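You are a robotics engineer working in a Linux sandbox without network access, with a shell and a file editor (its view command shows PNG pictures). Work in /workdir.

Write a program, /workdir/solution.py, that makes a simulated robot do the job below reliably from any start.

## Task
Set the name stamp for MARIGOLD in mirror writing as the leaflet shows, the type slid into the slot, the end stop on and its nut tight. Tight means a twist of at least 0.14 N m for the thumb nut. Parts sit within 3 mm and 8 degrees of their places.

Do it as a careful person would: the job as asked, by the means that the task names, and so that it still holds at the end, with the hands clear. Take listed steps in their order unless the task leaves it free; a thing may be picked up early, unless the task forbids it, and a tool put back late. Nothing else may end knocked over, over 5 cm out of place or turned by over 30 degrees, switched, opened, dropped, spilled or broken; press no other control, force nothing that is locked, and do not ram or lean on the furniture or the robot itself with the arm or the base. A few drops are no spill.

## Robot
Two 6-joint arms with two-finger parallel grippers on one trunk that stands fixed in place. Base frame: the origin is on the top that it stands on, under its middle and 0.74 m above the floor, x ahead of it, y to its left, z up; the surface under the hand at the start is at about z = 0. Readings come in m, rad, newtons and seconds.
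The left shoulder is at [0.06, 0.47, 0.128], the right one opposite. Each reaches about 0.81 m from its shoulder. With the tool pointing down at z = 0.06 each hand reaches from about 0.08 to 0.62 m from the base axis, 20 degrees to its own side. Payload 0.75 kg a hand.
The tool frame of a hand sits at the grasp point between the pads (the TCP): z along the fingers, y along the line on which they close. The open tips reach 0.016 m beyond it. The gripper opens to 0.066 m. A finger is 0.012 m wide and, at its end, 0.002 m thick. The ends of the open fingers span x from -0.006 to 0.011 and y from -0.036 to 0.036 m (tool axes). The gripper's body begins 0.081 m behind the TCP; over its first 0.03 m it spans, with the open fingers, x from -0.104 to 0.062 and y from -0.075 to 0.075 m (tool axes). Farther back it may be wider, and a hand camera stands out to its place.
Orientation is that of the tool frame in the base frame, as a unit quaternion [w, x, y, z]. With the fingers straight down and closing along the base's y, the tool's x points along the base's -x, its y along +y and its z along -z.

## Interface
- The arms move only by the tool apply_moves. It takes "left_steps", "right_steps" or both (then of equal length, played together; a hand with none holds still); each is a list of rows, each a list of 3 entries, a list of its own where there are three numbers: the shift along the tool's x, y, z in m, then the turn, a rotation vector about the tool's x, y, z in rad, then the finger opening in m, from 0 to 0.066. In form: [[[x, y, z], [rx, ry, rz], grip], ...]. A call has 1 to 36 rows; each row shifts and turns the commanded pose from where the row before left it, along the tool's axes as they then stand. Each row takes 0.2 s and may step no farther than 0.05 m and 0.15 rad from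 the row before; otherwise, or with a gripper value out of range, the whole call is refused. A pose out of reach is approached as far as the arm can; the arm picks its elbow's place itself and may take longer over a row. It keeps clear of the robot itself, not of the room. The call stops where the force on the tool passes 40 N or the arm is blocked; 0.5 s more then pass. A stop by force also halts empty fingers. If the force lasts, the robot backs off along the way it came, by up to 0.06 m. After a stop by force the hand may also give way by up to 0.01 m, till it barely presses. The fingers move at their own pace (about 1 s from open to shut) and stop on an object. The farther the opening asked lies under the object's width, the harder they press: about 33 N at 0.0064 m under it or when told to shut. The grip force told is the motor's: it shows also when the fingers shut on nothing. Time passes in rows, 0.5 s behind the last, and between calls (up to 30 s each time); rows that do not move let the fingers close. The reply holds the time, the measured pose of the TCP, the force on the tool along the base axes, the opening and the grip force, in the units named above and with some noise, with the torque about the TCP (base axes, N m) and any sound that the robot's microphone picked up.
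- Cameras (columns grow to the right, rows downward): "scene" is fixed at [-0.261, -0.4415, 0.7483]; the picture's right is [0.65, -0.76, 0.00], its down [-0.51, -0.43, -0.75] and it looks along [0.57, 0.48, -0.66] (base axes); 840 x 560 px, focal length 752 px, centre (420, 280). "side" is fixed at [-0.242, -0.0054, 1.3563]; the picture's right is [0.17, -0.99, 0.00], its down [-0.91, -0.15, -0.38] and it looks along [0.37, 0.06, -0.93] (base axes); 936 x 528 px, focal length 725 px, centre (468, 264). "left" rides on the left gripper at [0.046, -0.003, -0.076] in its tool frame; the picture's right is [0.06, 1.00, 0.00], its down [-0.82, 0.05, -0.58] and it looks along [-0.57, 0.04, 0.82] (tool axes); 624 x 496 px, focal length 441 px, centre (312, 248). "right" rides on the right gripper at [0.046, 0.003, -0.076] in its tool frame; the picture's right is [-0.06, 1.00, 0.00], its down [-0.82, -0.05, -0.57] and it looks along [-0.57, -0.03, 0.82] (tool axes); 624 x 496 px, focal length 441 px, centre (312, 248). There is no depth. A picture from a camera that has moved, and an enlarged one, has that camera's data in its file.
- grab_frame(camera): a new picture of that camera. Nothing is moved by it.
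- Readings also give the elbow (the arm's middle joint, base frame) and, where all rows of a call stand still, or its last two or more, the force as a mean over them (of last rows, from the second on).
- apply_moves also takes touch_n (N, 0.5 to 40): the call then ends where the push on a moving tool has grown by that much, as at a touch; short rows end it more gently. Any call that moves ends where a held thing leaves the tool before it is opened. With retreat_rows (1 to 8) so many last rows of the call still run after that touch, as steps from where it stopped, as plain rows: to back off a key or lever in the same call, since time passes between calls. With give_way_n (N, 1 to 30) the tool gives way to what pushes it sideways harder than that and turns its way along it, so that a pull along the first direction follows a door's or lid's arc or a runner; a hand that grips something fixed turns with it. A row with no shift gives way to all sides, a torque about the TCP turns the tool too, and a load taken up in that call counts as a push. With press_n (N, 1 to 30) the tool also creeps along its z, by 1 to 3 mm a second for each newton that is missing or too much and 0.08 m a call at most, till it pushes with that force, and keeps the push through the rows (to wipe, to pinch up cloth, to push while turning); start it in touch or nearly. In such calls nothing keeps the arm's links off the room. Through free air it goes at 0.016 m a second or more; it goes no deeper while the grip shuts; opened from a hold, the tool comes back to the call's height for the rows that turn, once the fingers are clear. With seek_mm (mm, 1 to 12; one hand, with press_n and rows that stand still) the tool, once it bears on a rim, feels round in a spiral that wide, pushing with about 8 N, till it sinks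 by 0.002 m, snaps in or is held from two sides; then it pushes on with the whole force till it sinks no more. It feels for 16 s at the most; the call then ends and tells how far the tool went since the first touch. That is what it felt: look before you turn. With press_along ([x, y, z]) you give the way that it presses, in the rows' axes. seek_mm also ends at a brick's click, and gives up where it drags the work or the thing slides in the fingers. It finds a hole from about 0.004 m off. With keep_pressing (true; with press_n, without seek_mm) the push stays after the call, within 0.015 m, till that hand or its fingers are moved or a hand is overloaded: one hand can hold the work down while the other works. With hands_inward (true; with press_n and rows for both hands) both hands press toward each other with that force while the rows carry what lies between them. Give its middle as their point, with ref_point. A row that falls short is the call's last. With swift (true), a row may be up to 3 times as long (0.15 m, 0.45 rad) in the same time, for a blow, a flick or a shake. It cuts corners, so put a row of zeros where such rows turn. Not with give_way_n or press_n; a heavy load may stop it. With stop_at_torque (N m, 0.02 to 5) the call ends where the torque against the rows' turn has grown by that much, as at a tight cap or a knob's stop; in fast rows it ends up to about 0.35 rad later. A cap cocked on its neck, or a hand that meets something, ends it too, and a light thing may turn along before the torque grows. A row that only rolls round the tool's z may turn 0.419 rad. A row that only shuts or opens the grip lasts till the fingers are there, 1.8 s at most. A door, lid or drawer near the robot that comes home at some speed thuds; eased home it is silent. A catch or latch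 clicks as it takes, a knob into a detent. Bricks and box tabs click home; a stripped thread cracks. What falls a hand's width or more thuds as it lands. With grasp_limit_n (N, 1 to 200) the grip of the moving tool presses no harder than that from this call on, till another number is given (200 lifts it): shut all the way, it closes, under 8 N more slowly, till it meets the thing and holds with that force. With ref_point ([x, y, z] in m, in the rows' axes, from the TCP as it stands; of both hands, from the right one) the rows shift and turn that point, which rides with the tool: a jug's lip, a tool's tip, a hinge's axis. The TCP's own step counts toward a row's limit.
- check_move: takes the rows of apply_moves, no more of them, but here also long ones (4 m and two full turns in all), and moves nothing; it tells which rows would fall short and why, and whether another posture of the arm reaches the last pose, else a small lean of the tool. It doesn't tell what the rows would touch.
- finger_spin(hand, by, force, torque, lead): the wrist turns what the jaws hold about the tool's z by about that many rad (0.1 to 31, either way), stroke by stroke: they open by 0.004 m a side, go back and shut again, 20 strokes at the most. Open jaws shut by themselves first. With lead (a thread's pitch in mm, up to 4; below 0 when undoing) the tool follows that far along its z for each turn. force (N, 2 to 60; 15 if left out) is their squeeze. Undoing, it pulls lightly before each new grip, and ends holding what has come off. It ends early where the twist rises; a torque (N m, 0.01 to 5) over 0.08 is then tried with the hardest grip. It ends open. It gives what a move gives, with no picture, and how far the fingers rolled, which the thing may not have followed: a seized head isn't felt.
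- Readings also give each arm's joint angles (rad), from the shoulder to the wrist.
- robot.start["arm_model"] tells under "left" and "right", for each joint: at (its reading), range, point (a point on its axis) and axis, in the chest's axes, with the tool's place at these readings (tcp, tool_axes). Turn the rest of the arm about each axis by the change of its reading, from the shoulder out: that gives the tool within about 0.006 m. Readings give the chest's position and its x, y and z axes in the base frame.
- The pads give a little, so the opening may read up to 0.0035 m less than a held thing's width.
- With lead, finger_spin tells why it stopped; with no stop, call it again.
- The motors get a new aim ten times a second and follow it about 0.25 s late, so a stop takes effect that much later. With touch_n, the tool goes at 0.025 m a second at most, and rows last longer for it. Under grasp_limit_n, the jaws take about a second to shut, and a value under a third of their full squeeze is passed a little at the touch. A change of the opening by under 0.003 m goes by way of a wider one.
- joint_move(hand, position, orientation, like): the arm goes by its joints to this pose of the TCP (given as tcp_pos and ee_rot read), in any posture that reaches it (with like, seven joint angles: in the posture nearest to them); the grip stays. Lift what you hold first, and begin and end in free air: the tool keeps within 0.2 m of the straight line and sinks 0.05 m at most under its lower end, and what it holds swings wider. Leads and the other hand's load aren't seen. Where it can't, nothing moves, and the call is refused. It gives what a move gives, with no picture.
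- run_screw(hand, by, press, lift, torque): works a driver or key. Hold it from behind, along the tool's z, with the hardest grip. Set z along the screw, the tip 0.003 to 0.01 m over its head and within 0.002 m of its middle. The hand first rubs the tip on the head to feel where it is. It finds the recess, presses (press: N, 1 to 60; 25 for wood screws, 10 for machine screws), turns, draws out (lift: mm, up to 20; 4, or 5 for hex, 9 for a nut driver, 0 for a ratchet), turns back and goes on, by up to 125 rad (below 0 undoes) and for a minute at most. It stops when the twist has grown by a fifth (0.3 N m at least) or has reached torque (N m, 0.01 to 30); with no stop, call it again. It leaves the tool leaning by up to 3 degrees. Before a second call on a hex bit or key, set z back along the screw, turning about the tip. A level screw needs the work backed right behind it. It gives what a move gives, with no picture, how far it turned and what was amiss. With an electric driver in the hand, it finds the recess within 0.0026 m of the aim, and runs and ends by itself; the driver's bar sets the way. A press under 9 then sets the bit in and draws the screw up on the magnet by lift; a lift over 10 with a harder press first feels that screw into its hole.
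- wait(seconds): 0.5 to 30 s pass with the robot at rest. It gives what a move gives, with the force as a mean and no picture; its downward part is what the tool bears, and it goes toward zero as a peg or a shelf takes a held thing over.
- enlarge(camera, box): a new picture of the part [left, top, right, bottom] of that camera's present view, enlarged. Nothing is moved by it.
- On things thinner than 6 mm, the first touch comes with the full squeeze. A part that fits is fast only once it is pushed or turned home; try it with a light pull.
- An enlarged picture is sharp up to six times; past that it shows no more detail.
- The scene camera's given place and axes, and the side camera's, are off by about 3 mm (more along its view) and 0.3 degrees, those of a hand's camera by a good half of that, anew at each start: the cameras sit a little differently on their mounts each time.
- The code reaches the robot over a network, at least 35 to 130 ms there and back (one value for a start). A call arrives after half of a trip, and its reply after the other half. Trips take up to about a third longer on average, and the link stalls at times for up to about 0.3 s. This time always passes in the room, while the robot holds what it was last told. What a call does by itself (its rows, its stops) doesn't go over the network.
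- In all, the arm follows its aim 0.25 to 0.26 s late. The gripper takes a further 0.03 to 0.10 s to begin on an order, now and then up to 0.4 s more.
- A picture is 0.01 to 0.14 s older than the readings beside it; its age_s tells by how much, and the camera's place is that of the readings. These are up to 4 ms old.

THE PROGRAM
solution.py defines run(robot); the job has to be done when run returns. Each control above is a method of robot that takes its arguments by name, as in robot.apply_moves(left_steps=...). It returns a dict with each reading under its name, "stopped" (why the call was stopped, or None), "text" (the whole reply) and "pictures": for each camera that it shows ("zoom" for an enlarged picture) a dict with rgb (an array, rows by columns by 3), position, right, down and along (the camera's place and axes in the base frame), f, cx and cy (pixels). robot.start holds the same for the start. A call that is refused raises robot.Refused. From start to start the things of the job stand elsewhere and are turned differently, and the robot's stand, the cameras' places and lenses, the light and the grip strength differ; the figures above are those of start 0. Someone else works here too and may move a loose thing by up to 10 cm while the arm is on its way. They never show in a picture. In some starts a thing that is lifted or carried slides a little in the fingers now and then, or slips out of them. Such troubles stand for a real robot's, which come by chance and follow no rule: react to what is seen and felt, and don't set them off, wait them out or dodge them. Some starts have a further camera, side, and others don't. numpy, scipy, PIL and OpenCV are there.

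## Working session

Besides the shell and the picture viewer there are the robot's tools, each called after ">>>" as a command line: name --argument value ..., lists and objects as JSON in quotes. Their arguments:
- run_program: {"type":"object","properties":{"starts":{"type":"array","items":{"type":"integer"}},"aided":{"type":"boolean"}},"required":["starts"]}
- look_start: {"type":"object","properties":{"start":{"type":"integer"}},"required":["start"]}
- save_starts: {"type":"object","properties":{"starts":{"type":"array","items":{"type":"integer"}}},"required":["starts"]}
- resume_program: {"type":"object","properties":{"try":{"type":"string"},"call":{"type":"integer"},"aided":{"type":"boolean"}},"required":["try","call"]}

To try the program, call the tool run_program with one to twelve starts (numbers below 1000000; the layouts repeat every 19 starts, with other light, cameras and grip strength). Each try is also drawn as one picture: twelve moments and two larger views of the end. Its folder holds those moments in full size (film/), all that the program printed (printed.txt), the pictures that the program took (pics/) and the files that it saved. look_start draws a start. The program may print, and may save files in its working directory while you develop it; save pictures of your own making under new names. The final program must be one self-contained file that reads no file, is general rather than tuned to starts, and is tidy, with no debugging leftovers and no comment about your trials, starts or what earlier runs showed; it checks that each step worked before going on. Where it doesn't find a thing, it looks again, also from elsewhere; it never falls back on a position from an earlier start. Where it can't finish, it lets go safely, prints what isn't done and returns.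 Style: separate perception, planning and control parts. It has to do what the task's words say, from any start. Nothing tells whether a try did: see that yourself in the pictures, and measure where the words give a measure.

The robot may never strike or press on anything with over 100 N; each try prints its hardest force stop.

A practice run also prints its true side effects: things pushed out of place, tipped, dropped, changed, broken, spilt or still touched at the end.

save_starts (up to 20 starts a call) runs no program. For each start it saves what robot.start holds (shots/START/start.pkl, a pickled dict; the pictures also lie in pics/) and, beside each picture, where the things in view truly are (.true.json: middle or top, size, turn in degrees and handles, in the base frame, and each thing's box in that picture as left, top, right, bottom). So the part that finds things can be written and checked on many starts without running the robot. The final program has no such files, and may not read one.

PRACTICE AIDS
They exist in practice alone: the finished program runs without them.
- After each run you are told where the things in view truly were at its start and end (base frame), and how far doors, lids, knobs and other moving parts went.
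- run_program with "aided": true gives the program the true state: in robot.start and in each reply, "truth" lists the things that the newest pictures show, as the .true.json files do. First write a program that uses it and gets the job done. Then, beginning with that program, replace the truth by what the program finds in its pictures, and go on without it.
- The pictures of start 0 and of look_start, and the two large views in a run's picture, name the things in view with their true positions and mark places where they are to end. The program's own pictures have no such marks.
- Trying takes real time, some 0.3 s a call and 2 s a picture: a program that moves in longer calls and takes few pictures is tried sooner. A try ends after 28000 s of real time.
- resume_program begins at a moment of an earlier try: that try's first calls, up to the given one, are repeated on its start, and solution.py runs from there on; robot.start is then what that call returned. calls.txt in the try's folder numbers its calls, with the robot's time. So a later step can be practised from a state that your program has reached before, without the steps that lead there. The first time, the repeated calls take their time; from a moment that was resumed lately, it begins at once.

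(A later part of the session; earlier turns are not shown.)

View /workdir/tmp/a.png

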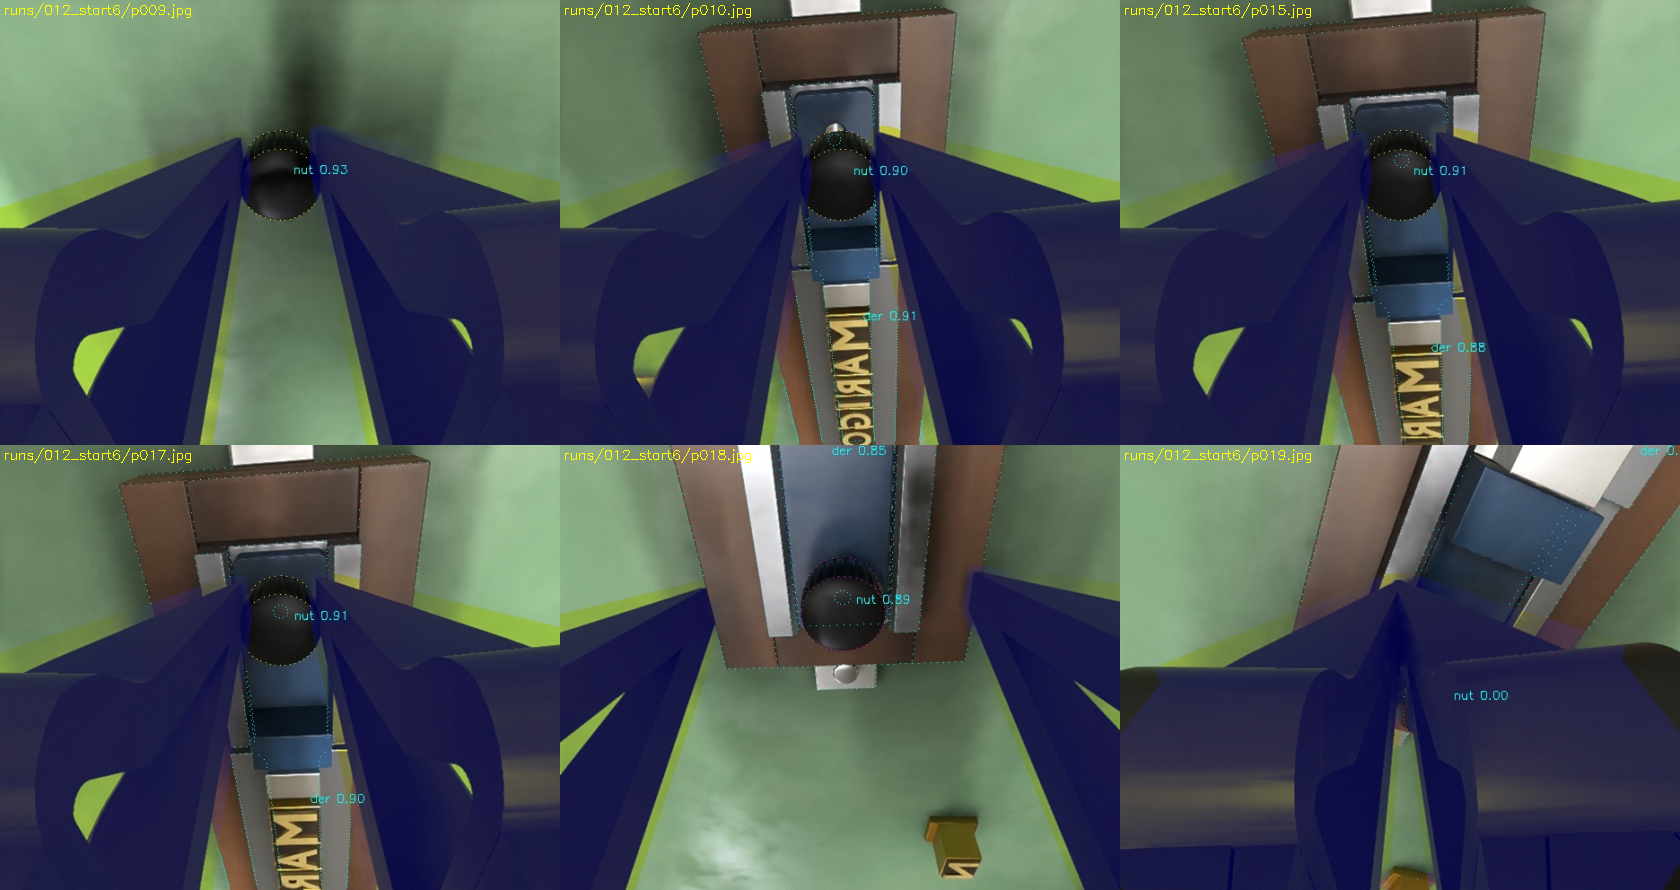

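```bash
cd /workdir && ls && wc -l src/*.py && cat build.sh && cat src/a_parts.py
```

```text
__pycache__
build.sh
dev
log.txt
pics
runs
shots
solution.py
src
start0
tmp
  232 src/a_parts.py
  438 src/b_perception.py
  150 src/c_model.py
  189 src/d_planning.py
  204 src/e_control.py
  342 src/f_job.py
   52 src/x1.py
    8 src/x2.py
   18 src/x3.py
   25 src/x4.py
  109 src/z_debug.py
 1767 total
#!/bin/bash
cd /workdir; cat src/[a-f]_*.py "$@" > solution.py; python3 -m py_compile solution.py
"""Set the name stamp for MARIGOLD: slide the type into the holder, put on the end stop, tighten the nut.

The file has five parts: geometry and the shapes of the things, perception, the arm model,
planning, and control with the job itself. Lengths are in millimetres and angles in radians;
a pose is a 4 x 4 matrix in the base frame.
"""
from collections import namedtuple
from contextlib import suppress
from functools import cached_property, partial
from itertools import product

import cv2
import numpy as np
from scipy import ndimage
from scipy.spatial.transform import Rotation

# ======================================================================================
# Geometry and shapes
# ======================================================================================

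DEG = np.pi / 180


def pose(position=(0, 0, 0), turn=(0, 0, 0)):
    matrix = np.eye(4)
    matrix[:3, :3] = cv2.Rodrigues(np.array(turn, float))[0]
    matrix[:3, 3] = position
    return matrix


def about_x(angle):
    return pose(turn=(angle, 0, 0))


def about_y(angle):
    return pose(turn=(0, angle, 0))


def about_z(angle):
    return pose(turn=(0, 0, angle))


def upright(x, y, yaw, z=0.0):
    return pose((x, y, z), (0, 0, yaw))


def inverse(matrix):
    result = np.eye(4)
    result[:3, :3] = matrix[:3, :3].T
    result[:3, 3] = -matrix[:3, 3] @ matrix[:3, :3]
    return result


def transform(matrix, points):
    return np.asarray(points, float) @ matrix[:3, :3].T + matrix[:3, 3]


def difference(a, b):
    """The shift and the rotation vector, in base axes, that take pose b to pose a."""
    return np.r_[a[:3, 3] - b[:3, 3], Rotation.from_matrix(a[:3, :3] @ b[:3, :3].T).as_rotvec()]


def displaced(matrix, step):
    """The pose shifted by step[:3] and turned about its own origin by step[3:], in base axes."""
    result = pose(matrix[:3, 3] + step[:3], step[3:])
    result[:3, :3] = result[:3, :3] @ matrix[:3, :3]
    return result


def raised(matrix, height):
    return pose((0, 0, height)) @ matrix


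def heading(matrix):
    return np.arctan2(matrix[1, 0], matrix[0, 0])


def wrapped(angle, period=2 * np.pi):
    return (angle + period / 2) % period - period / 2


def distance(a, b):
    return np.linalg.norm(np.subtract(a, b), axis=-1)


def chain(points):
    return list(zip(points, points[1:]))


def loop(points):
    return chain(list(points) + [points[0]])


def rectangle(x0, x1, y0, y1, z):
    return loop([(x0, y0, z), (x1, y0, z), (x1, y1, z), (x0, y1, z)])


def ring(radius_x, radius_y, count=20):
    return [(radius_x * np.cos(a), radius_y * np.sin(a)) for a in np.arange(count) * 2 * np.pi / count]


def circle(x, z, radius, count=20):
    return loop([(x + a, b, z) for a, b in ring(radius, radius, count)])


class Shape:
    """A rigid thing as the boxes that it fills and the edges that a camera sees of it."""

    def __init__(self, name, boxes, edges, spacing=1.0, symmetry=2 * np.pi):
        self.name, self.symmetry = name, symmetry
        self.boxes = np.array([(np.minimum(a, b), np.maximum(a, b)) for a, b in boxes], float)
        self.low, self.high = self.boxes[:, 0].min(0), self.boxes[:, 1].max(0)
        self.middle, self.size = (self.low + self.high) / 2, self.high - self.low
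        self.corners = np.array([corner for box in self.boxes for corner in product(*box.T)])
        points, tangents = [], []
        for start, end in np.array(edges, float):
            length = distance(start, end)
            count = max(1, int(length / spacing))
            points.append(start + np.outer((np.arange(count) + 0.5) / count, end - start))
            tangents.append(np.tile((end - start) / length, (count, 1)))
        self.points, self.tangents = np.vstack(points), np.vstack(tangents)

    def hides(self, points, eye, margin=-0.3):
        """Which points lie behind the shape as seen from the eye (all in its own frame)."""
        rays = eye - points
        rays[np.abs(rays) < 1e-9] = 1e-9
        a = (self.boxes[:, None, 0] - margin - points) / rays
        b = (self.boxes[:, None, 1] + margin - points) / rays
        near, far = np.minimum(a, b).max(2), np.maximum(a, b).min(2)
        return ((near < far) & (far > 0) & (near < 1)).any(0)

    def gap(self, points):
        """Signed distance of points (in its own frame) from the shape."""
        out = np.maximum(self.boxes[:, None, 0] - points, points - self.boxes[:, None, 1])
        return (np.linalg.norm(np.maximum(out, 0), axis=2) + np.minimum(out.max(2), 0)).min(0)


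# A piece of type stands on its origin; x runs along the slot and y toward the top of its letter.
FOOT, FOOT_TOP, BODY, LETTER_FACE, LETTER_TOP, BLANK_TOP = 13.0, 5.2, 8.83, 24.1, 26.0, 21.0
# The mat hides so much of what stands on it.
MAT = 1.0
# Width of each piece and the outline of its mirrored letter.
LETTERS = {
    "A": (18.0, [[(-1, 7.3), (-7.1, -7.3), (-4.3, -7.3), (-2.5, -3.3), (2.5, -3.3), (4.3, -7.3), (7.1, -7.3), (1, 7.3)],
                 [(0, 2.7), (1.3, -0.7), (-1.3, -0.7)]]),
    "D": (17.0, [[(6.6, 7.3), (0.8, 7.3), (-1.8, 7), (-4, 5.8), (-5.6, 4), (-6.6, 1), (-6.6, -1), (-5.6, -4), (-4, -5.8),
                  (-1.8, -7), (0.8, -7.3), (6.6, -7.3)],
                 [(3.7, 4.6), (0.7, 4.6), (-1.9, 3.8), (-3.6, 1.3), (-3.6, -1.3), (-1.9, -3.8), (0.7, -4.6), (3.7, -4.6)]]),
    "E": (15.2, [[(-5.2, 7.3), (-5.2, 4.6), (2, 4.6), (2, 1.3), (-5, 1.3), (-5, -1.3), (2, -1.3), (2, -4.6), (-5.6, -4.6),
                  (-5.6, -7.3), (5.7, -7.3), (5.7, 7.3)]]),
    "G": (17.3, [[(-6.3, 6), (-6.3, 3.1), (-2.9, 4.4), (0.6, 4.3), (3, 2.6), (3.9, -0.2), (3.5, -2.1), (1.9, -3.9),
                  (-1.4, -4.7), (-3.7, -4.3), (-3.7, -2.4), (-1.2, -2.4), (-1.2, 0.3), (-6.7, 0.3), (-6.7, -6.1), (-2.6, -7.3),
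                  (1.3, -7.1), (3.6, -6.1), (5.5, -4.4), (6.8, -1.4), (6.8, 1), (5.6, 4), (3.8, 5.8), (1.5, 6.9), (-2, 7.2)]]),
    "I": (11.0, [[(-1.5, 7.3), (-1.5, -7.3), (1.5, -7.3), (1.5, 7.3)]]),
    "L": (14.3, [[(5.3, 7.3), (2, 7.3), (2, -4.6), (-5.3, -4.6), (-5.3, -7.3), (5.3, -7.3)]]),
    "M": (21.0, [[(8.6, 7.3), (5.4, 7.3), (0, 2), (-5.4, 7.3), (-8.6, 7.3), (-8.6, -7.3), (-5, -7.3), (-5, 2.3), (0, -2.4),
                  (5, 2.3), (5, -7.3), (8.6, -7.3)]]),
    "N": (18.6, [[(7.4, 7.3), (4.9, 7.3), (-4.4, -2.4), (-4.4, 7.3), (-7.4, 7.3), (-7.4, -7.3), (-4.9, -7.3), (4.4, 2.4),
                  (4.4, -7.3), (7.4, -7.3)]]),
    "O": (19.1, [ring(7.7, 7.4), ring(4.7, 4.6)]),
    "R": (15.8, [[(6.1, 7.3), (0.5, 7.2), (-2, 5.7), (-2.8, 4.4), (-2.9, 2.1), (-1.1, -0.5), (-6, -7.3), (-2.6, -7.3),
                  (0.2, -3.2), (2.4, -1.4), (3.2, -1.4), (3.2, -7.3), (6.1, -7.3)],
                 [(0.7, 4.5), (3.2, 4.6), (3.2, 1.2), (1.2, 1.3), (0, 2.2), (0, 3.4)]]),
}

# The holder lies on its origin; x runs along the slot toward the open end.
SLOT_END, LIPS_START, SLOT_FLOOR, WALL_TOP, LIPS_TOP, STUD, STUD_TOP = -110.3, 46.4, 20.0, 25.2, 28.6, 103.1, 32.0
# The end stop lies on its origin; x runs from its block to its hole.
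STOP_END, STOP_SIDE, STOP_HOLE, STOP_PLATE, STOP_BLOCK, STOP_TOP = 33.8, 12.9, 19.95, 3.6, -18.9, 17.7
NUT_RADIUS, NUT_TOP = 9.85, 12.6


def type_shape(name, width, top, outlines=(), symmetry=2 * np.pi):
    w = width / 2 - 0.15
    edges = rectangle(-w, w, -BODY, BODY, top) + rectangle(-w, w, -FOOT, FOOT, 0)
    for side in (1, -1):
        edges += rectangle(-w, w, side * BODY, side * FOOT, FOOT_TOP)
        for x in (w, -w):
            edges += [((x, side * BODY, FOOT_TOP), (x, side * BODY, top)), ((x, side * FOOT, 0), (x, side * FOOT, FOOT_TOP))]
    for outline in outlines:
        edges += loop([(1.03 * x, 1.03 * y, LETTER_TOP) for x, y in outline])
    boxes = [((-w, -FOOT, 0), (w, FOOT, FOOT_TOP)), ((-w, -BODY, 0), (w, BODY, top))]
    shape = Shape(name, boxes, edges, symmetry=symmetry)
    shape.width = width
    return shape


def stop_shape():
    edges = rectangle(-STOP_END, STOP_BLOCK, -STOP_SIDE, STOP_SIDE, STOP_TOP) + circle(STOP_HOLE, STOP_PLATE, 3.5, 16)
    edges += [((x, -y, z), (x, y, z)) for x, y, z in ((-STOP_END, STOP_SIDE, 0), (STOP_BLOCK, STOP_SIDE, STOP_PLATE),
                                                    (STOP_END, 10, 0), (STOP_END, 10, STOP_PLATE))]
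    for y in (STOP_SIDE, -STOP_SIDE):
        edges += chain([(STOP_END - 3, y, 0), (-STOP_END, y, 0), (-STOP_END, y, STOP_TOP)])
        edges += chain([(STOP_END - 3, y, STOP_PLATE), (STOP_BLOCK, y, STOP_PLATE), (STOP_BLOCK, y, STOP_TOP)])
    boxes = [((-STOP_END, -STOP_SIDE, 0), (x, STOP_SIDE, z)) for x, z in ((STOP_END, STOP_PLATE), (STOP_BLOCK, STOP_TOP))]
    return Shape("end stop", boxes, edges, 1.5)


def nut_shape():
    boxes = [((-x, -y, 0), (x, y, NUT_TOP)) for x, y in ((9.4, 2.6), (8.4, 4.9), (6.9, 6.9), (4.9, 8.4), (2.6, 9.4))]
    return Shape("thumb nut", boxes, circle(0, NUT_TOP, NUT_RADIUS, 48) + circle(0, 0, NUT_RADIUS - 0.3, 40), symmetry=DEG)


def holder_shape():
    length, width, wood, steel_x, steel_y, trough, lip = 134.9, 39.9, 17.7, 118.0, 22.0, 13.5, 9.5
    edges = rectangle(-length, length, -width, width, wood) + rectangle(-length, length, -width, width, 0)
    edges += circle(STUD, STUD_TOP - 0.3, 2.05, 12)
    edges += [((x, -y, z), (x, y, z)) for x, y, z in ((steel_x, trough, SLOT_FLOOR), (-steel_x, steel_y, LIPS_TOP),
                                                    (SLOT_END, steel_y, LIPS_TOP), (SLOT_END, lip, SLOT_FLOOR))]
    boxes = [((-length, -width, 0), (length, width, wood)), ((-steel_x, -steel_y, 0), (steel_x, steel_y, SLOT_FLOOR)),
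             ((-steel_x, -steel_y, 0), (SLOT_END, steel_y, LIPS_TOP)), ((-156.5, -11.5, 0), (156.5, 11.5, 3.3)),
             ((STUD - 2.2, -2.2, 0), (STUD + 2.2, 2.2, STUD_TOP - 0.3))]
    for s in (1, -1):
        edges += rectangle(LIPS_START, steel_x, s * steel_y, s * (trough + 1.5), WALL_TOP)
        edges += [((LIPS_START, s * trough, z), (steel_x, s * trough, z)) for z in (WALL_TOP - 1.5, SLOT_FLOOR)]
        edges += chain([(x, s * y, LIPS_TOP) for x, y in ((-steel_x, steel_y), (LIPS_START, steel_y), (LIPS_START, lip + 3.4),
                                                        (LIPS_START - 4.9, lip), (SLOT_END, lip))])
        edges += chain([(s * length, 11.5, 3.3), (s * 156.5, 11.5, 3.3), (s * 156.5, -11.5, 3.3), (s * length, -11.5, 3.3)])
        edges += [((s * length, y, wood), (s * 119, y, wood)) for y in (22.45, -22.45)]
        boxes += [((-steel_x, s * trough, 0), (steel_x, s * steel_y, WALL_TOP - 1.5)),
                  ((-steel_x, s * (trough + 1.5), 0), (steel_x, s * steel_y, WALL_TOP)),
                  ((-steel_x, s * lip, WALL_TOP), (LIPS_START - 4.9, s * steel_y, LIPS_TOP)),
                  ((-steel_x, s * (lip + 3.4), WALL_TOP), (LIPS_START, s * steel_y, LIPS_TOP))]
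    return Shape("holder", boxes, edges, 2.0)


TYPE = {letter: type_shape("letter " + letter, width, LETTER_FACE, outlines, np.pi if letter in "INO" else 2 * np.pi)
        for letter, (width, outlines) in LETTERS.items()}
BLANK, STOP, NUT, HOLDER = type_shape("blank", 12.0, BLANK_TOP, symmetry=np.pi), stop_shape(), nut_shape(), holder_shape()
# From the closed end on, as the leaflet shows it: the name runs backward between two blanks.
ROW = [BLANK] + [TYPE[letter] for letter in reversed("MARIGOLD")] + [BLANK]
```

```bash
cd /workdir && cat src/b_perception.py
```

```text
# ======================================================================================
# Perception
# ======================================================================================

Fit = namedtuple("Fit", "shape pose score seen information")
DIRECTIONS = 12


def belief(shifts, degrees, frame=np.eye(4)):
    """How firmly a pose is expected, from its spread along and about the axes of a frame."""
    axes = np.kron(np.eye(2), frame[:3, :3])
    return axes @ np.diag(1 / np.square(np.r_[shifts, np.multiply(degrees, DEG)])) @ axes.T


ON_TABLE = belief((10, 10, 0.3), (0.1, 0.1, 15))


class Picture:
    """One picture, the pose of its camera (x right, y down, z along) and what blocks its view."""

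    def __init__(self, data, camera=None):
        self.rgb, self.focal = np.asarray(data["rgb"]), data["f"]
        self.centre = np.array([data["cx"], data["cy"]]) - 0.5
        self.size = np.array(self.rgb.shape[1::-1])
        self.camera = self.stated_camera(data) if camera is None else camera
        self.open = np.ones(self.rgb.shape[:2], np.uint8)
        self._edge_maps = {}

    @staticmethod
    def stated_camera(data):
        axes = Rotation.from_matrix(np.array([data["right"], data["down"], data["along"]]).T)
        return pose(1000 * np.array(data["position"]), axes.as_rotvec())

    @property
    def eye(self):
        return self.camera[:3, 3]

    def project(self, points):
        local = (points - self.eye) @ self.camera[:3, :3]
        return local[..., :2] / np.maximum(local[..., 2:], 1) * self.focal + self.centre

    def ray(self, pixels):
        flat = (np.asarray(pixels) - self.centre) / self.focal
        rays = np.concatenate([flat, np.ones_like(flat[..., :1])], -1) @ self.camera[:3, :3].T
        return rays / np.linalg.norm(rays, axis=-1, keepdims=True)

    def on_plane(self, pixel, height):
        ray = self.ray(pixel)
        return self.eye + ray * (height - self.eye[2]) / min(ray[2], -0.05)

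    def resolution(self, points):
        """Pixels per millimetre at the points."""
        return self.focal / np.maximum((points - self.eye) @ self.camera[:3, 2], 1)

    def paint(self, mask, corners, value, margin=0):
        """Fill the outline of a convex body into a mask."""
        pixels = np.clip(self.project(corners), -20000, 20000).round().astype(np.int32)
        hull = cv2.convexHull(pixels)
        cv2.fillConvexPoly(mask, hull, value)
        if margin:
            cv2.polylines(mask, [hull], True, value, 2 * margin)

    def erase(self, mask, shape, place, margin):
        for corners in transform(place, shape.corners).reshape(-1, 8, 3):
            self.paint(mask, corners, 0, margin)

    def shows(self, pixels, border=3):
        inside = ((pixels >= border) & (pixels < self.size - 1 - border)).all(-1)
        index = np.clip(pixels, 0, self.size - 1).astype(int)
        return inside & (self.open[index[..., 1], index[..., 0]] > 0)

    def rectify(self, image, grid):
        pixels = self.project(grid).astype(np.float32)
        return cv2.remap(image, pixels[..., 0], pixels[..., 1], cv2.INTER_LINEAR)

    @cached_property
    def tone(self):
        return cv2.GaussianBlur(np.log(self.rgb.astype(np.float32) + 25), (0, 0), 0.6)

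    @cached_property
    def colour(self):
        """Redness, blueness and lightness of each pixel on a log scale, relative to the green mat."""
        red, green, blue = cv2.split(np.log(cv2.GaussianBlur(self.rgb.astype(np.float32), (0, 0), 0.8) + 6))
        planes = np.dstack([red - green, blue - green, green])
        greenish = (planes[..., 0] + planes[..., 1] < -0.25) & (planes[..., 0] < 0.05) & (self.open > 0)
        return planes - (np.median(planes[greenish][::7], axis=0) if greenish.any() else np.float32([-0.3, -0.3, 4.9]))

    @cached_property
    def mat(self):
        red, blue, light = cv2.split(self.colour)
        return ((np.hypot(red, 0.8 * blue) < 0.15) & (light > -1.3)).astype(np.uint8)

    @cached_property
    def brass(self):
        red, blue, _ = cv2.split(self.colour)
        return ((red - blue > 0.4) & (blue < 0.05) & (red > 0.1)).astype(np.uint8)

    def edge_maps(self, shrink):
        """For each of twelve directions, how much like an edge across it each pixel of the shrunk picture is."""
        if shrink not in self._edge_maps:
            small = cv2.resize(self.tone, None, fx=1 / shrink, fy=1 / shrink, interpolation=cv2.INTER_AREA)
            gx, gy = cv2.Sobel(small, cv2.CV_32F, 1, 0) / 8, cv2.Sobel(small, cv2.CV_32F, 0, 1) / 8
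            xx, xy, yy = (gx * gx).sum(2), (gx * gy).sum(2), (gy * gy).sum(2)
            total = xx + yy + 1e-9
            strength = np.sqrt(total) / (np.sqrt(total) + 0.05)
            strength *= cv2.resize(self.open, small.shape[1::-1], interpolation=cv2.INTER_NEAREST)
            maps = []
            for angle in np.arange(DIRECTIONS) * np.pi / DIRECTIONS:
                c, s = float(np.cos(angle)), float(np.sin(angle))
                share = np.square(np.square((c * c * xx + 2 * c * s * xy + s * s * yy) / total))
                maps.append(cv2.GaussianBlur(share * strength, (0, 0), 0.8))
            self._edge_maps[shrink] = np.array(maps)
        return self._edge_maps[shrink]


def visible_edges(picture, shape, place, others=(), stride=1):
    """Edge points of a placed shape that nothing hides: in space, in the picture, and their normals there."""
    local, tangents = shape.points[::stride], shape.tangents[::stride]
    free = ~shape.hides(local, transform(inverse(place), picture.eye))
    points = transform(place, local)
    if points[:, 2].min() < 3:
        points[:, 2] = np.maximum(points[:, 2], points[:, 2].min() + MAT)
    for other in others:
        back = inverse(other.pose)
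        free &= ~other.shape.hides(transform(back, points), transform(back, picture.eye), other.margin)
    points = points[free]
    pixels = picture.project(points)
    along = picture.project(points + 0.1 * tangents[free] @ place[:3, :3].T) - pixels
    along /= np.linalg.norm(along, axis=1, keepdims=True) + 1e-12
    return points, pixels, along[:, ::-1] * (1, -1)


def search(picture, shape, guesses, reach, grain, others=(), keep=3):
    """Slide each guessed pose over the picture by up to reach (mm) and return those that lie best on its edges."""
    scale = picture.resolution(transform(guesses[0], shape.middle))
    shrink = int(np.clip(round(scale * grain), 1, 4))
    span = int(np.ceil(reach * scale / shrink))
    maps = picture.edge_maps(shrink)
    found = []
    for guess in guesses:
        points, pixels, normals = visible_edges(picture, shape, guess, others, 1 + len(shape.points) // 250)
        cells = np.round((pixels + 0.5) / shrink - 0.5).astype(int)
        near = ((cells > -span) & (cells < np.array(maps.shape[:0:-1]) + span)).all(1)
        if near.sum() < 10:
            continue
        cells, normals = cells[near], normals[near]
        low, high = cells.min(0) - span, cells.max(0) + span + 1
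        part = maps[:, max(low[1], 0):high[1], max(low[0], 0):high[0]]
        before = np.maximum(-low, 0)
        after = high - low - before - part.shape[:0:-1]
        part = np.pad(part, ((0, 0), (before[1], after[1]), (before[0], after[0])))
        windows = np.lib.stride_tricks.sliding_window_view(part, (2 * span + 1, 2 * span + 1), (1, 2))
        bins = np.round(np.arctan2(normals[:, 1], normals[:, 0]) / np.pi * DIRECTIONS).astype(int) % DIRECTIONS
        cells -= low + span
        votes = windows[bins, cells[:, 1], cells[:, 0]].sum(0) / len(points)
        row, column = np.unravel_index(votes.argmax(), votes.shape)
        middle = np.clip(pixels[near], 0, picture.size).mean(0)
        swing = np.cross(picture.ray(middle), picture.ray(middle + shrink * np.array([column - span, row - span])))
        found.append((votes.max(), pose(picture.eye, swing) @ pose(-picture.eye) @ guess, guess))
    found.sort(key=lambda entry: -entry[0])
    return [(start, guess) for _, start, guess in found[:keep]]


def edge_offsets(picture, pixels, normals, blur):
    """How far along its normal each point is from an edge in the picture, and how sure that is."""
    steps = np.arange(-np.ceil(2.5 * blur) - 2, np.ceil(2.5 * blur) + 2.5)
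    profile = 0
    for side in (-1.5, 0, 1.5):
        probes = (pixels + side * normals[:, ::-1] * (1, -1))[:, None] + steps[:, None] * normals[:, None]
        probes = probes.astype(np.float32)
        profile = profile + cv2.remap(picture.tone, probes[..., 0], probes[..., 1], cv2.INTER_LINEAR,
                                      borderMode=cv2.BORDER_REPLICATE)
    slope = np.linalg.norm(profile[:, 2:] - profile[:, :-2], axis=2) / 3
    left, middle, right = slope[:, :-2], slope[:, 1:-1], slope[:, 2:]
    peak = (middle > left) & (middle >= right)
    offsets = steps[2:-2] + np.where(peak, 0.5 * (left - right) / np.where(peak, left - 2 * middle + right, 1), 0)
    weights = peak * middle ** 2 / (middle ** 2 + 0.08 ** 2) * np.exp(-0.5 * (offsets / blur) ** 2)
    total = weights.sum(1)
    return (weights * offsets).sum(1) / (total + 1e-9), np.minimum(total, 1)


def refine(picture, shape, start, expected, prior, others=(), blurs=(4, 3, 2.5, 2, 1.5, 1.5, 1.2, 1.2, 1.2)):
    """Pull a pose onto the picture's edges, while the prior holds it near the expected pose."""
    place = start
    for blur in blurs:
        points, pixels, normals = visible_edges(picture, shape, place, others)
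        shown = picture.shows(pixels)
        if shown.sum() < 12:
            return Fit(shape, place, 0.0, 0.0, np.zeros((6, 6)))
        points, pixels, normals = points[shown], pixels[shown], normals[shown]
        offsets, weights = edge_offsets(picture, pixels, normals, blur)
        inward = -(normals * (pixels - picture.centre)).sum(1) / picture.focal
        pull = np.c_[normals, inward] @ picture.camera[:3, :3].T * picture.resolution(points)[:, None]
        jacobian = np.c_[pull, np.cross(points - place[:3, 3], pull)]
        weighted = jacobian.T * weights / 4
        information = weighted @ jacobian
        step = np.linalg.solve(information + prior, 1.4 * weighted @ offsets + prior @ difference(expected, place))
        place = displaced(place, step)
    return Fit(shape, place, weights.mean(), shown.mean(), information)


def locate(picture, shape, guesses, reach, prior, others=(), grain=0.7, keep=3):
    """The best fit of a shape within reach of the guessed poses."""
    fits = [refine(picture, shape, start, guess, prior, others)
            for start, guess in search(picture, shape, guesses, reach, grain, others, keep)]
    return max(fits, key=lambda fit: fit.score * fit.seen ** 0.3, default=Fit(shape, guesses[0], 0.0, 0.0, np.zeros((6, 6))))


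def turned(place, angles):
    return [displaced(place, np.array([0, 0, 0, 0, 0, angle])) for angle in angles]


def plane_grid(low, high, step, height):
    x, y = np.meshgrid(np.arange(low[0], high[0], step), np.arange(low[1], high[1], step), indexing="ij")
    return np.dstack([x, y, np.full_like(x, height, float)])


class LetterReader:
    """Tells the letters and their turn by correlating the picture, seen from straight above, with their faces."""

    HALF, STEP = 13, 6 * DEG

    def __init__(self):
        self.entries, faces, masks = [], [], []
        side = 2 * self.HALF + 1
        for letter, (width, outlines) in LETTERS.items():
            for yaw in np.arange(0, TYPE[letter].symmetry - 1e-6, self.STEP):
                spin = about_z(yaw)[:2, :2]
                frame = [(x * (width / 2 - 0.7), y * (BODY - 0.3)) for x, y in ((1, 1), (1, -1), (-1, -1), (-1, 1))]
                layers = []
                for polygons in (outlines, [frame]):
                    fine = np.zeros((4 * side, 4 * side), np.uint8)
                    cv2.fillPoly(fine, [np.int32(((np.array(p) @ spin.T)[:, ::-1] * 4 + 2 * side - 0.5) * 16 + 0.5)
                                        for p in polygons], 255, shift=4)
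                    layers.append(cv2.resize(fine, (side, side), interpolation=cv2.INTER_AREA).astype(np.float32))
                mask = (layers[1] > 127).ravel()
                face = cv2.GaussianBlur(layers[0], (0, 0), 0.6).ravel()
                face = (face - face[mask].mean()) * mask
                self.entries.append((letter, yaw))
                faces.append(face / np.linalg.norm(face))
                masks.append(mask)
        self.faces, self.masks = np.float32(faces).T, np.float32(masks).T

    def read(self, picture, region):
        """Likely letters in a region of the picture, as (likeness, shape, pose), the best first."""
        rows, columns = np.nonzero(region)
        spots = np.array([picture.on_plane(pixel, LETTER_TOP)
                          for pixel in cv2.convexHull(np.c_[columns, rows].astype(np.int32))[:, 0]])
        low, high = spots.min(0)[:2] - self.HALF, spots.max(0)[:2] + self.HALF + 1
        if (high - low).max() > 250:
            return []
        grid = plane_grid(low, high, 1.0, LETTER_TOP)
        light = picture.rgb[..., :2].mean(2, dtype=np.float32)
        light = cv2.GaussianBlur(light, (0, 0), max(0.3, 0.35 * picture.resolution(spots[0])))
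        inner = np.s_[self.HALF:-self.HALF, self.HALF:-self.HALF]
        inside = picture.rectify(region, grid)[inner] > 0
        if not inside.any():
            return []
        patches = np.lib.stride_tricks.sliding_window_view(picture.rectify(light, grid), (2 * self.HALF + 1,) * 2)
        patches = patches[inside].reshape(inside.sum(), -1)
        count = self.masks.sum(0)
        spread = np.square(patches) @ self.masks - np.square(patches @ self.masks) / count
        likeness = patches @ self.faces / np.sqrt(np.maximum(spread, 0) + 60 * count)
        spots, best, values = grid[inner][inside], likeness.argmax(1), likeness.max(1)
        found = []
        while values.max() > 0.7:
            index = values.argmax()
            letter, yaw = self.entries[best[index]]
            found.append((values[index], TYPE[letter], upright(*spots[index, :2], yaw)))
            values[distance(spots, spots[index]) < 3] = 0
        return found


def blobs(mask, smallest):
    count, labels, stats, centres = cv2.connectedComponentsWithStats(mask)
    return [((labels == k).astype(np.uint8), centres[k]) for k in range(1, count) if stats[k, cv2.CC_STAT_AREA] >= smallest]


def disc(radius):
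    return cv2.getStructuringElement(cv2.MORPH_ELLIPSE, (2 * max(1, int(radius)) + 1,) * 2)


def find_things(picture, reader, known, on_floor):
    """Fits of the loose things that stand in a picture, and the places of blobs that fit no standing thing."""
    rest = (1 - picture.mat) * picture.open
    for thing in known:
        picture.erase(rest, thing.shape, thing.pose, 3)
    coarse = np.stack(np.meshgrid(np.arange(2, picture.size[0], 4), np.arange(2, picture.size[1], 4)), -1)
    rays = picture.ray(coarse)
    spots = picture.eye + rays * (LETTER_TOP - picture.eye[2]) / np.minimum(rays[..., 2:], -0.05)
    usable = on_floor(spots) & (picture.resolution(spots) * np.sqrt(np.maximum(-rays[..., 2], 0)) > 0.85)
    rest *= cv2.resize(usable.astype(np.uint8), tuple(picture.size), interpolation=cv2.INTER_NEAREST)
    fits = []
    for region, centre in blobs(cv2.morphologyEx(rest, cv2.MORPH_CLOSE, disc(2)), 120):
        if (region & picture.brass).sum() < 25:
            continue
        for likeness, shape, guess in reader.read(picture, region)[:12]:
            if all(distance(guess[:2, 3], fit.pose[:2, 3]) > 13 for fit in fits):
                fit = refine(picture, shape, guess, guess, ON_TABLE, known, (2, 1.5, 1.5, 1.2, 1.2, 1.2))
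                if fit.score > 0.7 and fit.score + likeness > 1.58 and fit.seen > 0.7:
                    fits.append(fit)
    for fit in fits:
        picture.erase(rest, fit.shape, fit.pose, 2 + int(picture.resolution(fit.pose[:3, 3])))
    strays = []
    for region, centre in blobs(cv2.morphologyEx(rest, cv2.MORPH_OPEN, disc(1)), 80):
        spot = picture.on_plane(centre, 10)
        area = region.sum() / picture.resolution(spot) ** 2
        red, blue, light = np.median(picture.colour[region > 0], axis=0)
        if not 70 < area < 4000:
            continue
        if blue - red > 0.3 and area > 500:
            shapes = [STOP]
        elif picture.brass[region > 0].mean() < 0.3 and area < 1300:
            shapes = [BLANK, NUT] if light < -0.5 else [BLANK]
        else:
            shapes = []
        tried = [locate(picture, shape, turned(upright(*spot[:2], 0), np.arange(0, shape.symmetry - 1e-6, 9 * DEG)),
                        12 if shape is STOP else 9, ON_TABLE, known) for shape in shapes]
        best = max(tried, key=lambda fit: fit.score, default=None)
        if best and best.score > 0.72 and best.seen > 0.75:
            fits.append(best)
        elif area > 200:
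            strays.append(spot)
    return fits, strays


def find_holder(pictures):
    """Rough poses of the holder, the likeliest first: a wooden frame with mat all round it."""
    step, low, high = 4.0, (60, -420), (620, 420)
    grid = plane_grid(low, high, step, 14)
    wood, mat = 0, 0
    for picture in pictures:
        red, blue, _ = cv2.split(picture.colour)
        wood = wood + picture.rectify(np.float32((red > 0.45) & (np.abs(blue) < 0.45) & (picture.open > 0)), grid)
        mat = mat + picture.rectify(np.float32(picture.mat * picture.open), grid)
    offsets = plane_grid((-45 * step, -45 * step), (45.5 * step, 45.5 * step), step, 0)
    found = []
    for yaw in np.arange(-130, -49, 4) * DEG:
        x, y, _ = np.abs(transform(about_z(-yaw), offsets)).transpose(2, 0, 1)
        inside = (x < HOLDER.boxes[0, 1, 0]) & (y < HOLDER.high[1])
        frame = inside & ((x > 118) | (y > 22))
        around = (x < 160) & (y < 62) & ~inside
        score = (cv2.filter2D(wood, -1, np.float32(frame - 0.5 * around)) + cv2.filter2D(mat, -1, np.float32(0.3 * around - inside)))
        score[(np.abs(grid[..., 1]) > 260) | (grid[..., 0] < 160) | (grid[..., 0] > 480)] = -np.inf
        index = np.unravel_index(score.argmax(), score.shape)
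        found.append((score.max(), upright(*grid[index][:2], yaw)))
    return [place for _, place in sorted(found, key=lambda entry: -entry[0])]


class Thing:
    """A thing whose place is known."""

    def __init__(self, shape, place, margin=0.0):
        self.shape, self.pose, self.margin = shape, place, margin

    @property
    def middle(self):
        return transform(self.pose, self.shape.middle)

    @property
    def standing(self):
        return self.pose[2, 2] > 0.95

    def gap(self, points):
        return self.shape.gap(transform(inverse(self.pose), points))


class Scene:
    """What the pictures have told so far: the holder, the parts in it, the loose things and the free floor."""

    CELL, LOW, HIGH = 5.0, (-80, -480), (640, 540)
    NEAREST_LEAFLET, LEAFLET_LEAN = 380.0, 0.32
    STANDS = ((0, 0, 50), (60, 470, 105), (60, -470, 105))

    def __init__(self):
        self.reader = LetterReader()
        self.holder, self.set, self.loose, self.strays = None, [], [], []
        self.floor = plane_grid(self.LOW, self.HIGH, self.CELL, 0)
        self.seen_free = np.zeros(self.floor.shape[:2], bool)
        self.seen_close = np.zeros(self.floor.shape[:2], bool)
        self.backdrop = np.full(self.floor.shape[1], self.NEAREST_LEAFLET)

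    @property
    def fixed(self):
        return [self.holder] + self.set

    def backdrop_at(self, y):
        return np.interp(y, self.floor[0, :, 1], self.backdrop)

    def on_floor(self, points, margin=0.0):
        """Whether loose parts may lie at these points."""
        x, y = points[..., 0], points[..., 1]
        free = (x > self.LOW[0] + margin) & (x < np.maximum(self.backdrop_at(y), 480) + 45 - margin) & (np.abs(y - 30) < 480)
        for stand_x, stand_y, radius in self.STANDS:
            free &= np.hypot(x - stand_x, y - stand_y) > radius + margin
        return free

    def note_floor(self, picture):
        """Mark where a picture shows bare mat; the leaflets stand where the bare mat ends."""
        self.seen_free |= picture.rectify(picture.mat * picture.open * 255, self.floor) > 200
        free = ndimage.binary_opening(self.seen_free, np.ones((2, 2))) | (self.floor[..., 0] < self.NEAREST_LEAFLET)
        blocked = ndimage.binary_opening(np.pad(~free, ((0, 12), (0, 0)), constant_values=True), np.ones((11, 1)))
        self.backdrop = ndimage.median_filter(self.LOW[0] + self.CELL * blocked.argmax(0), 15)

    def note_things(self, picture):
        """Bring the loose things up to date with a picture; returns those that it shows."""
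        fits, strays = find_things(picture, self.reader, self.fixed, self.on_floor)
        self.loose = [thing for thing in self.loose if not self.shows_bare(picture, thing.middle)]
        self.strays = [spot for spot in self.strays if not self.shows_bare(picture, spot)]
        shown = []
        for fit in sorted(fits, key=lambda entry: entry.score):
            found = Thing(fit.shape, fit.pose)
            self.loose = [thing for thing in self.loose if distance(thing.middle, found.middle) > 14
                          and (thing.shape is not found.shape or found.shape is BLANK)] + [found]
            shown.append(found)
        for spot in strays:
            self.strays = [other for other in self.strays if distance(other, spot) > 20] + [spot]
        self.strays = [spot for spot in self.strays if all(thing.gap(spot[None])[0] > 12 for thing in self.loose)]
        self.seen_close |= self.well_shown(picture, self.floor + (0, 0, 13))
        return [thing for thing in shown if thing in self.loose]

    @staticmethod
    def well_shown(picture, points):
        """Whether a part at each of the points would be wholly in the picture and large enough to tell."""
        room = cv2.distanceTransform(np.pad(picture.open, 1), cv2.DIST_L2, 3)[1:-1, 1:-1]
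        scale = picture.resolution(points)
        steep = (picture.eye[2] - points[..., 2]) / distance(points, picture.eye)
        ahead = (points - picture.eye) @ picture.camera[:3, 2] > 30
        return ahead & (picture.rectify(room, points) > 22 * scale) & (scale * np.sqrt(np.maximum(steep, 0)) > 1.1) & (steep > 0.6)

    @staticmethod
    def shows_bare(picture, point):
        pixels = picture.project(point + np.array(list(product((-5, 0, 5), (-5, 0, 5), (0,)))))
        if not picture.shows(pixels).all():
            return False
        return picture.mat[pixels[:, 1].astype(int), pixels[:, 0].astype(int)].all()
```

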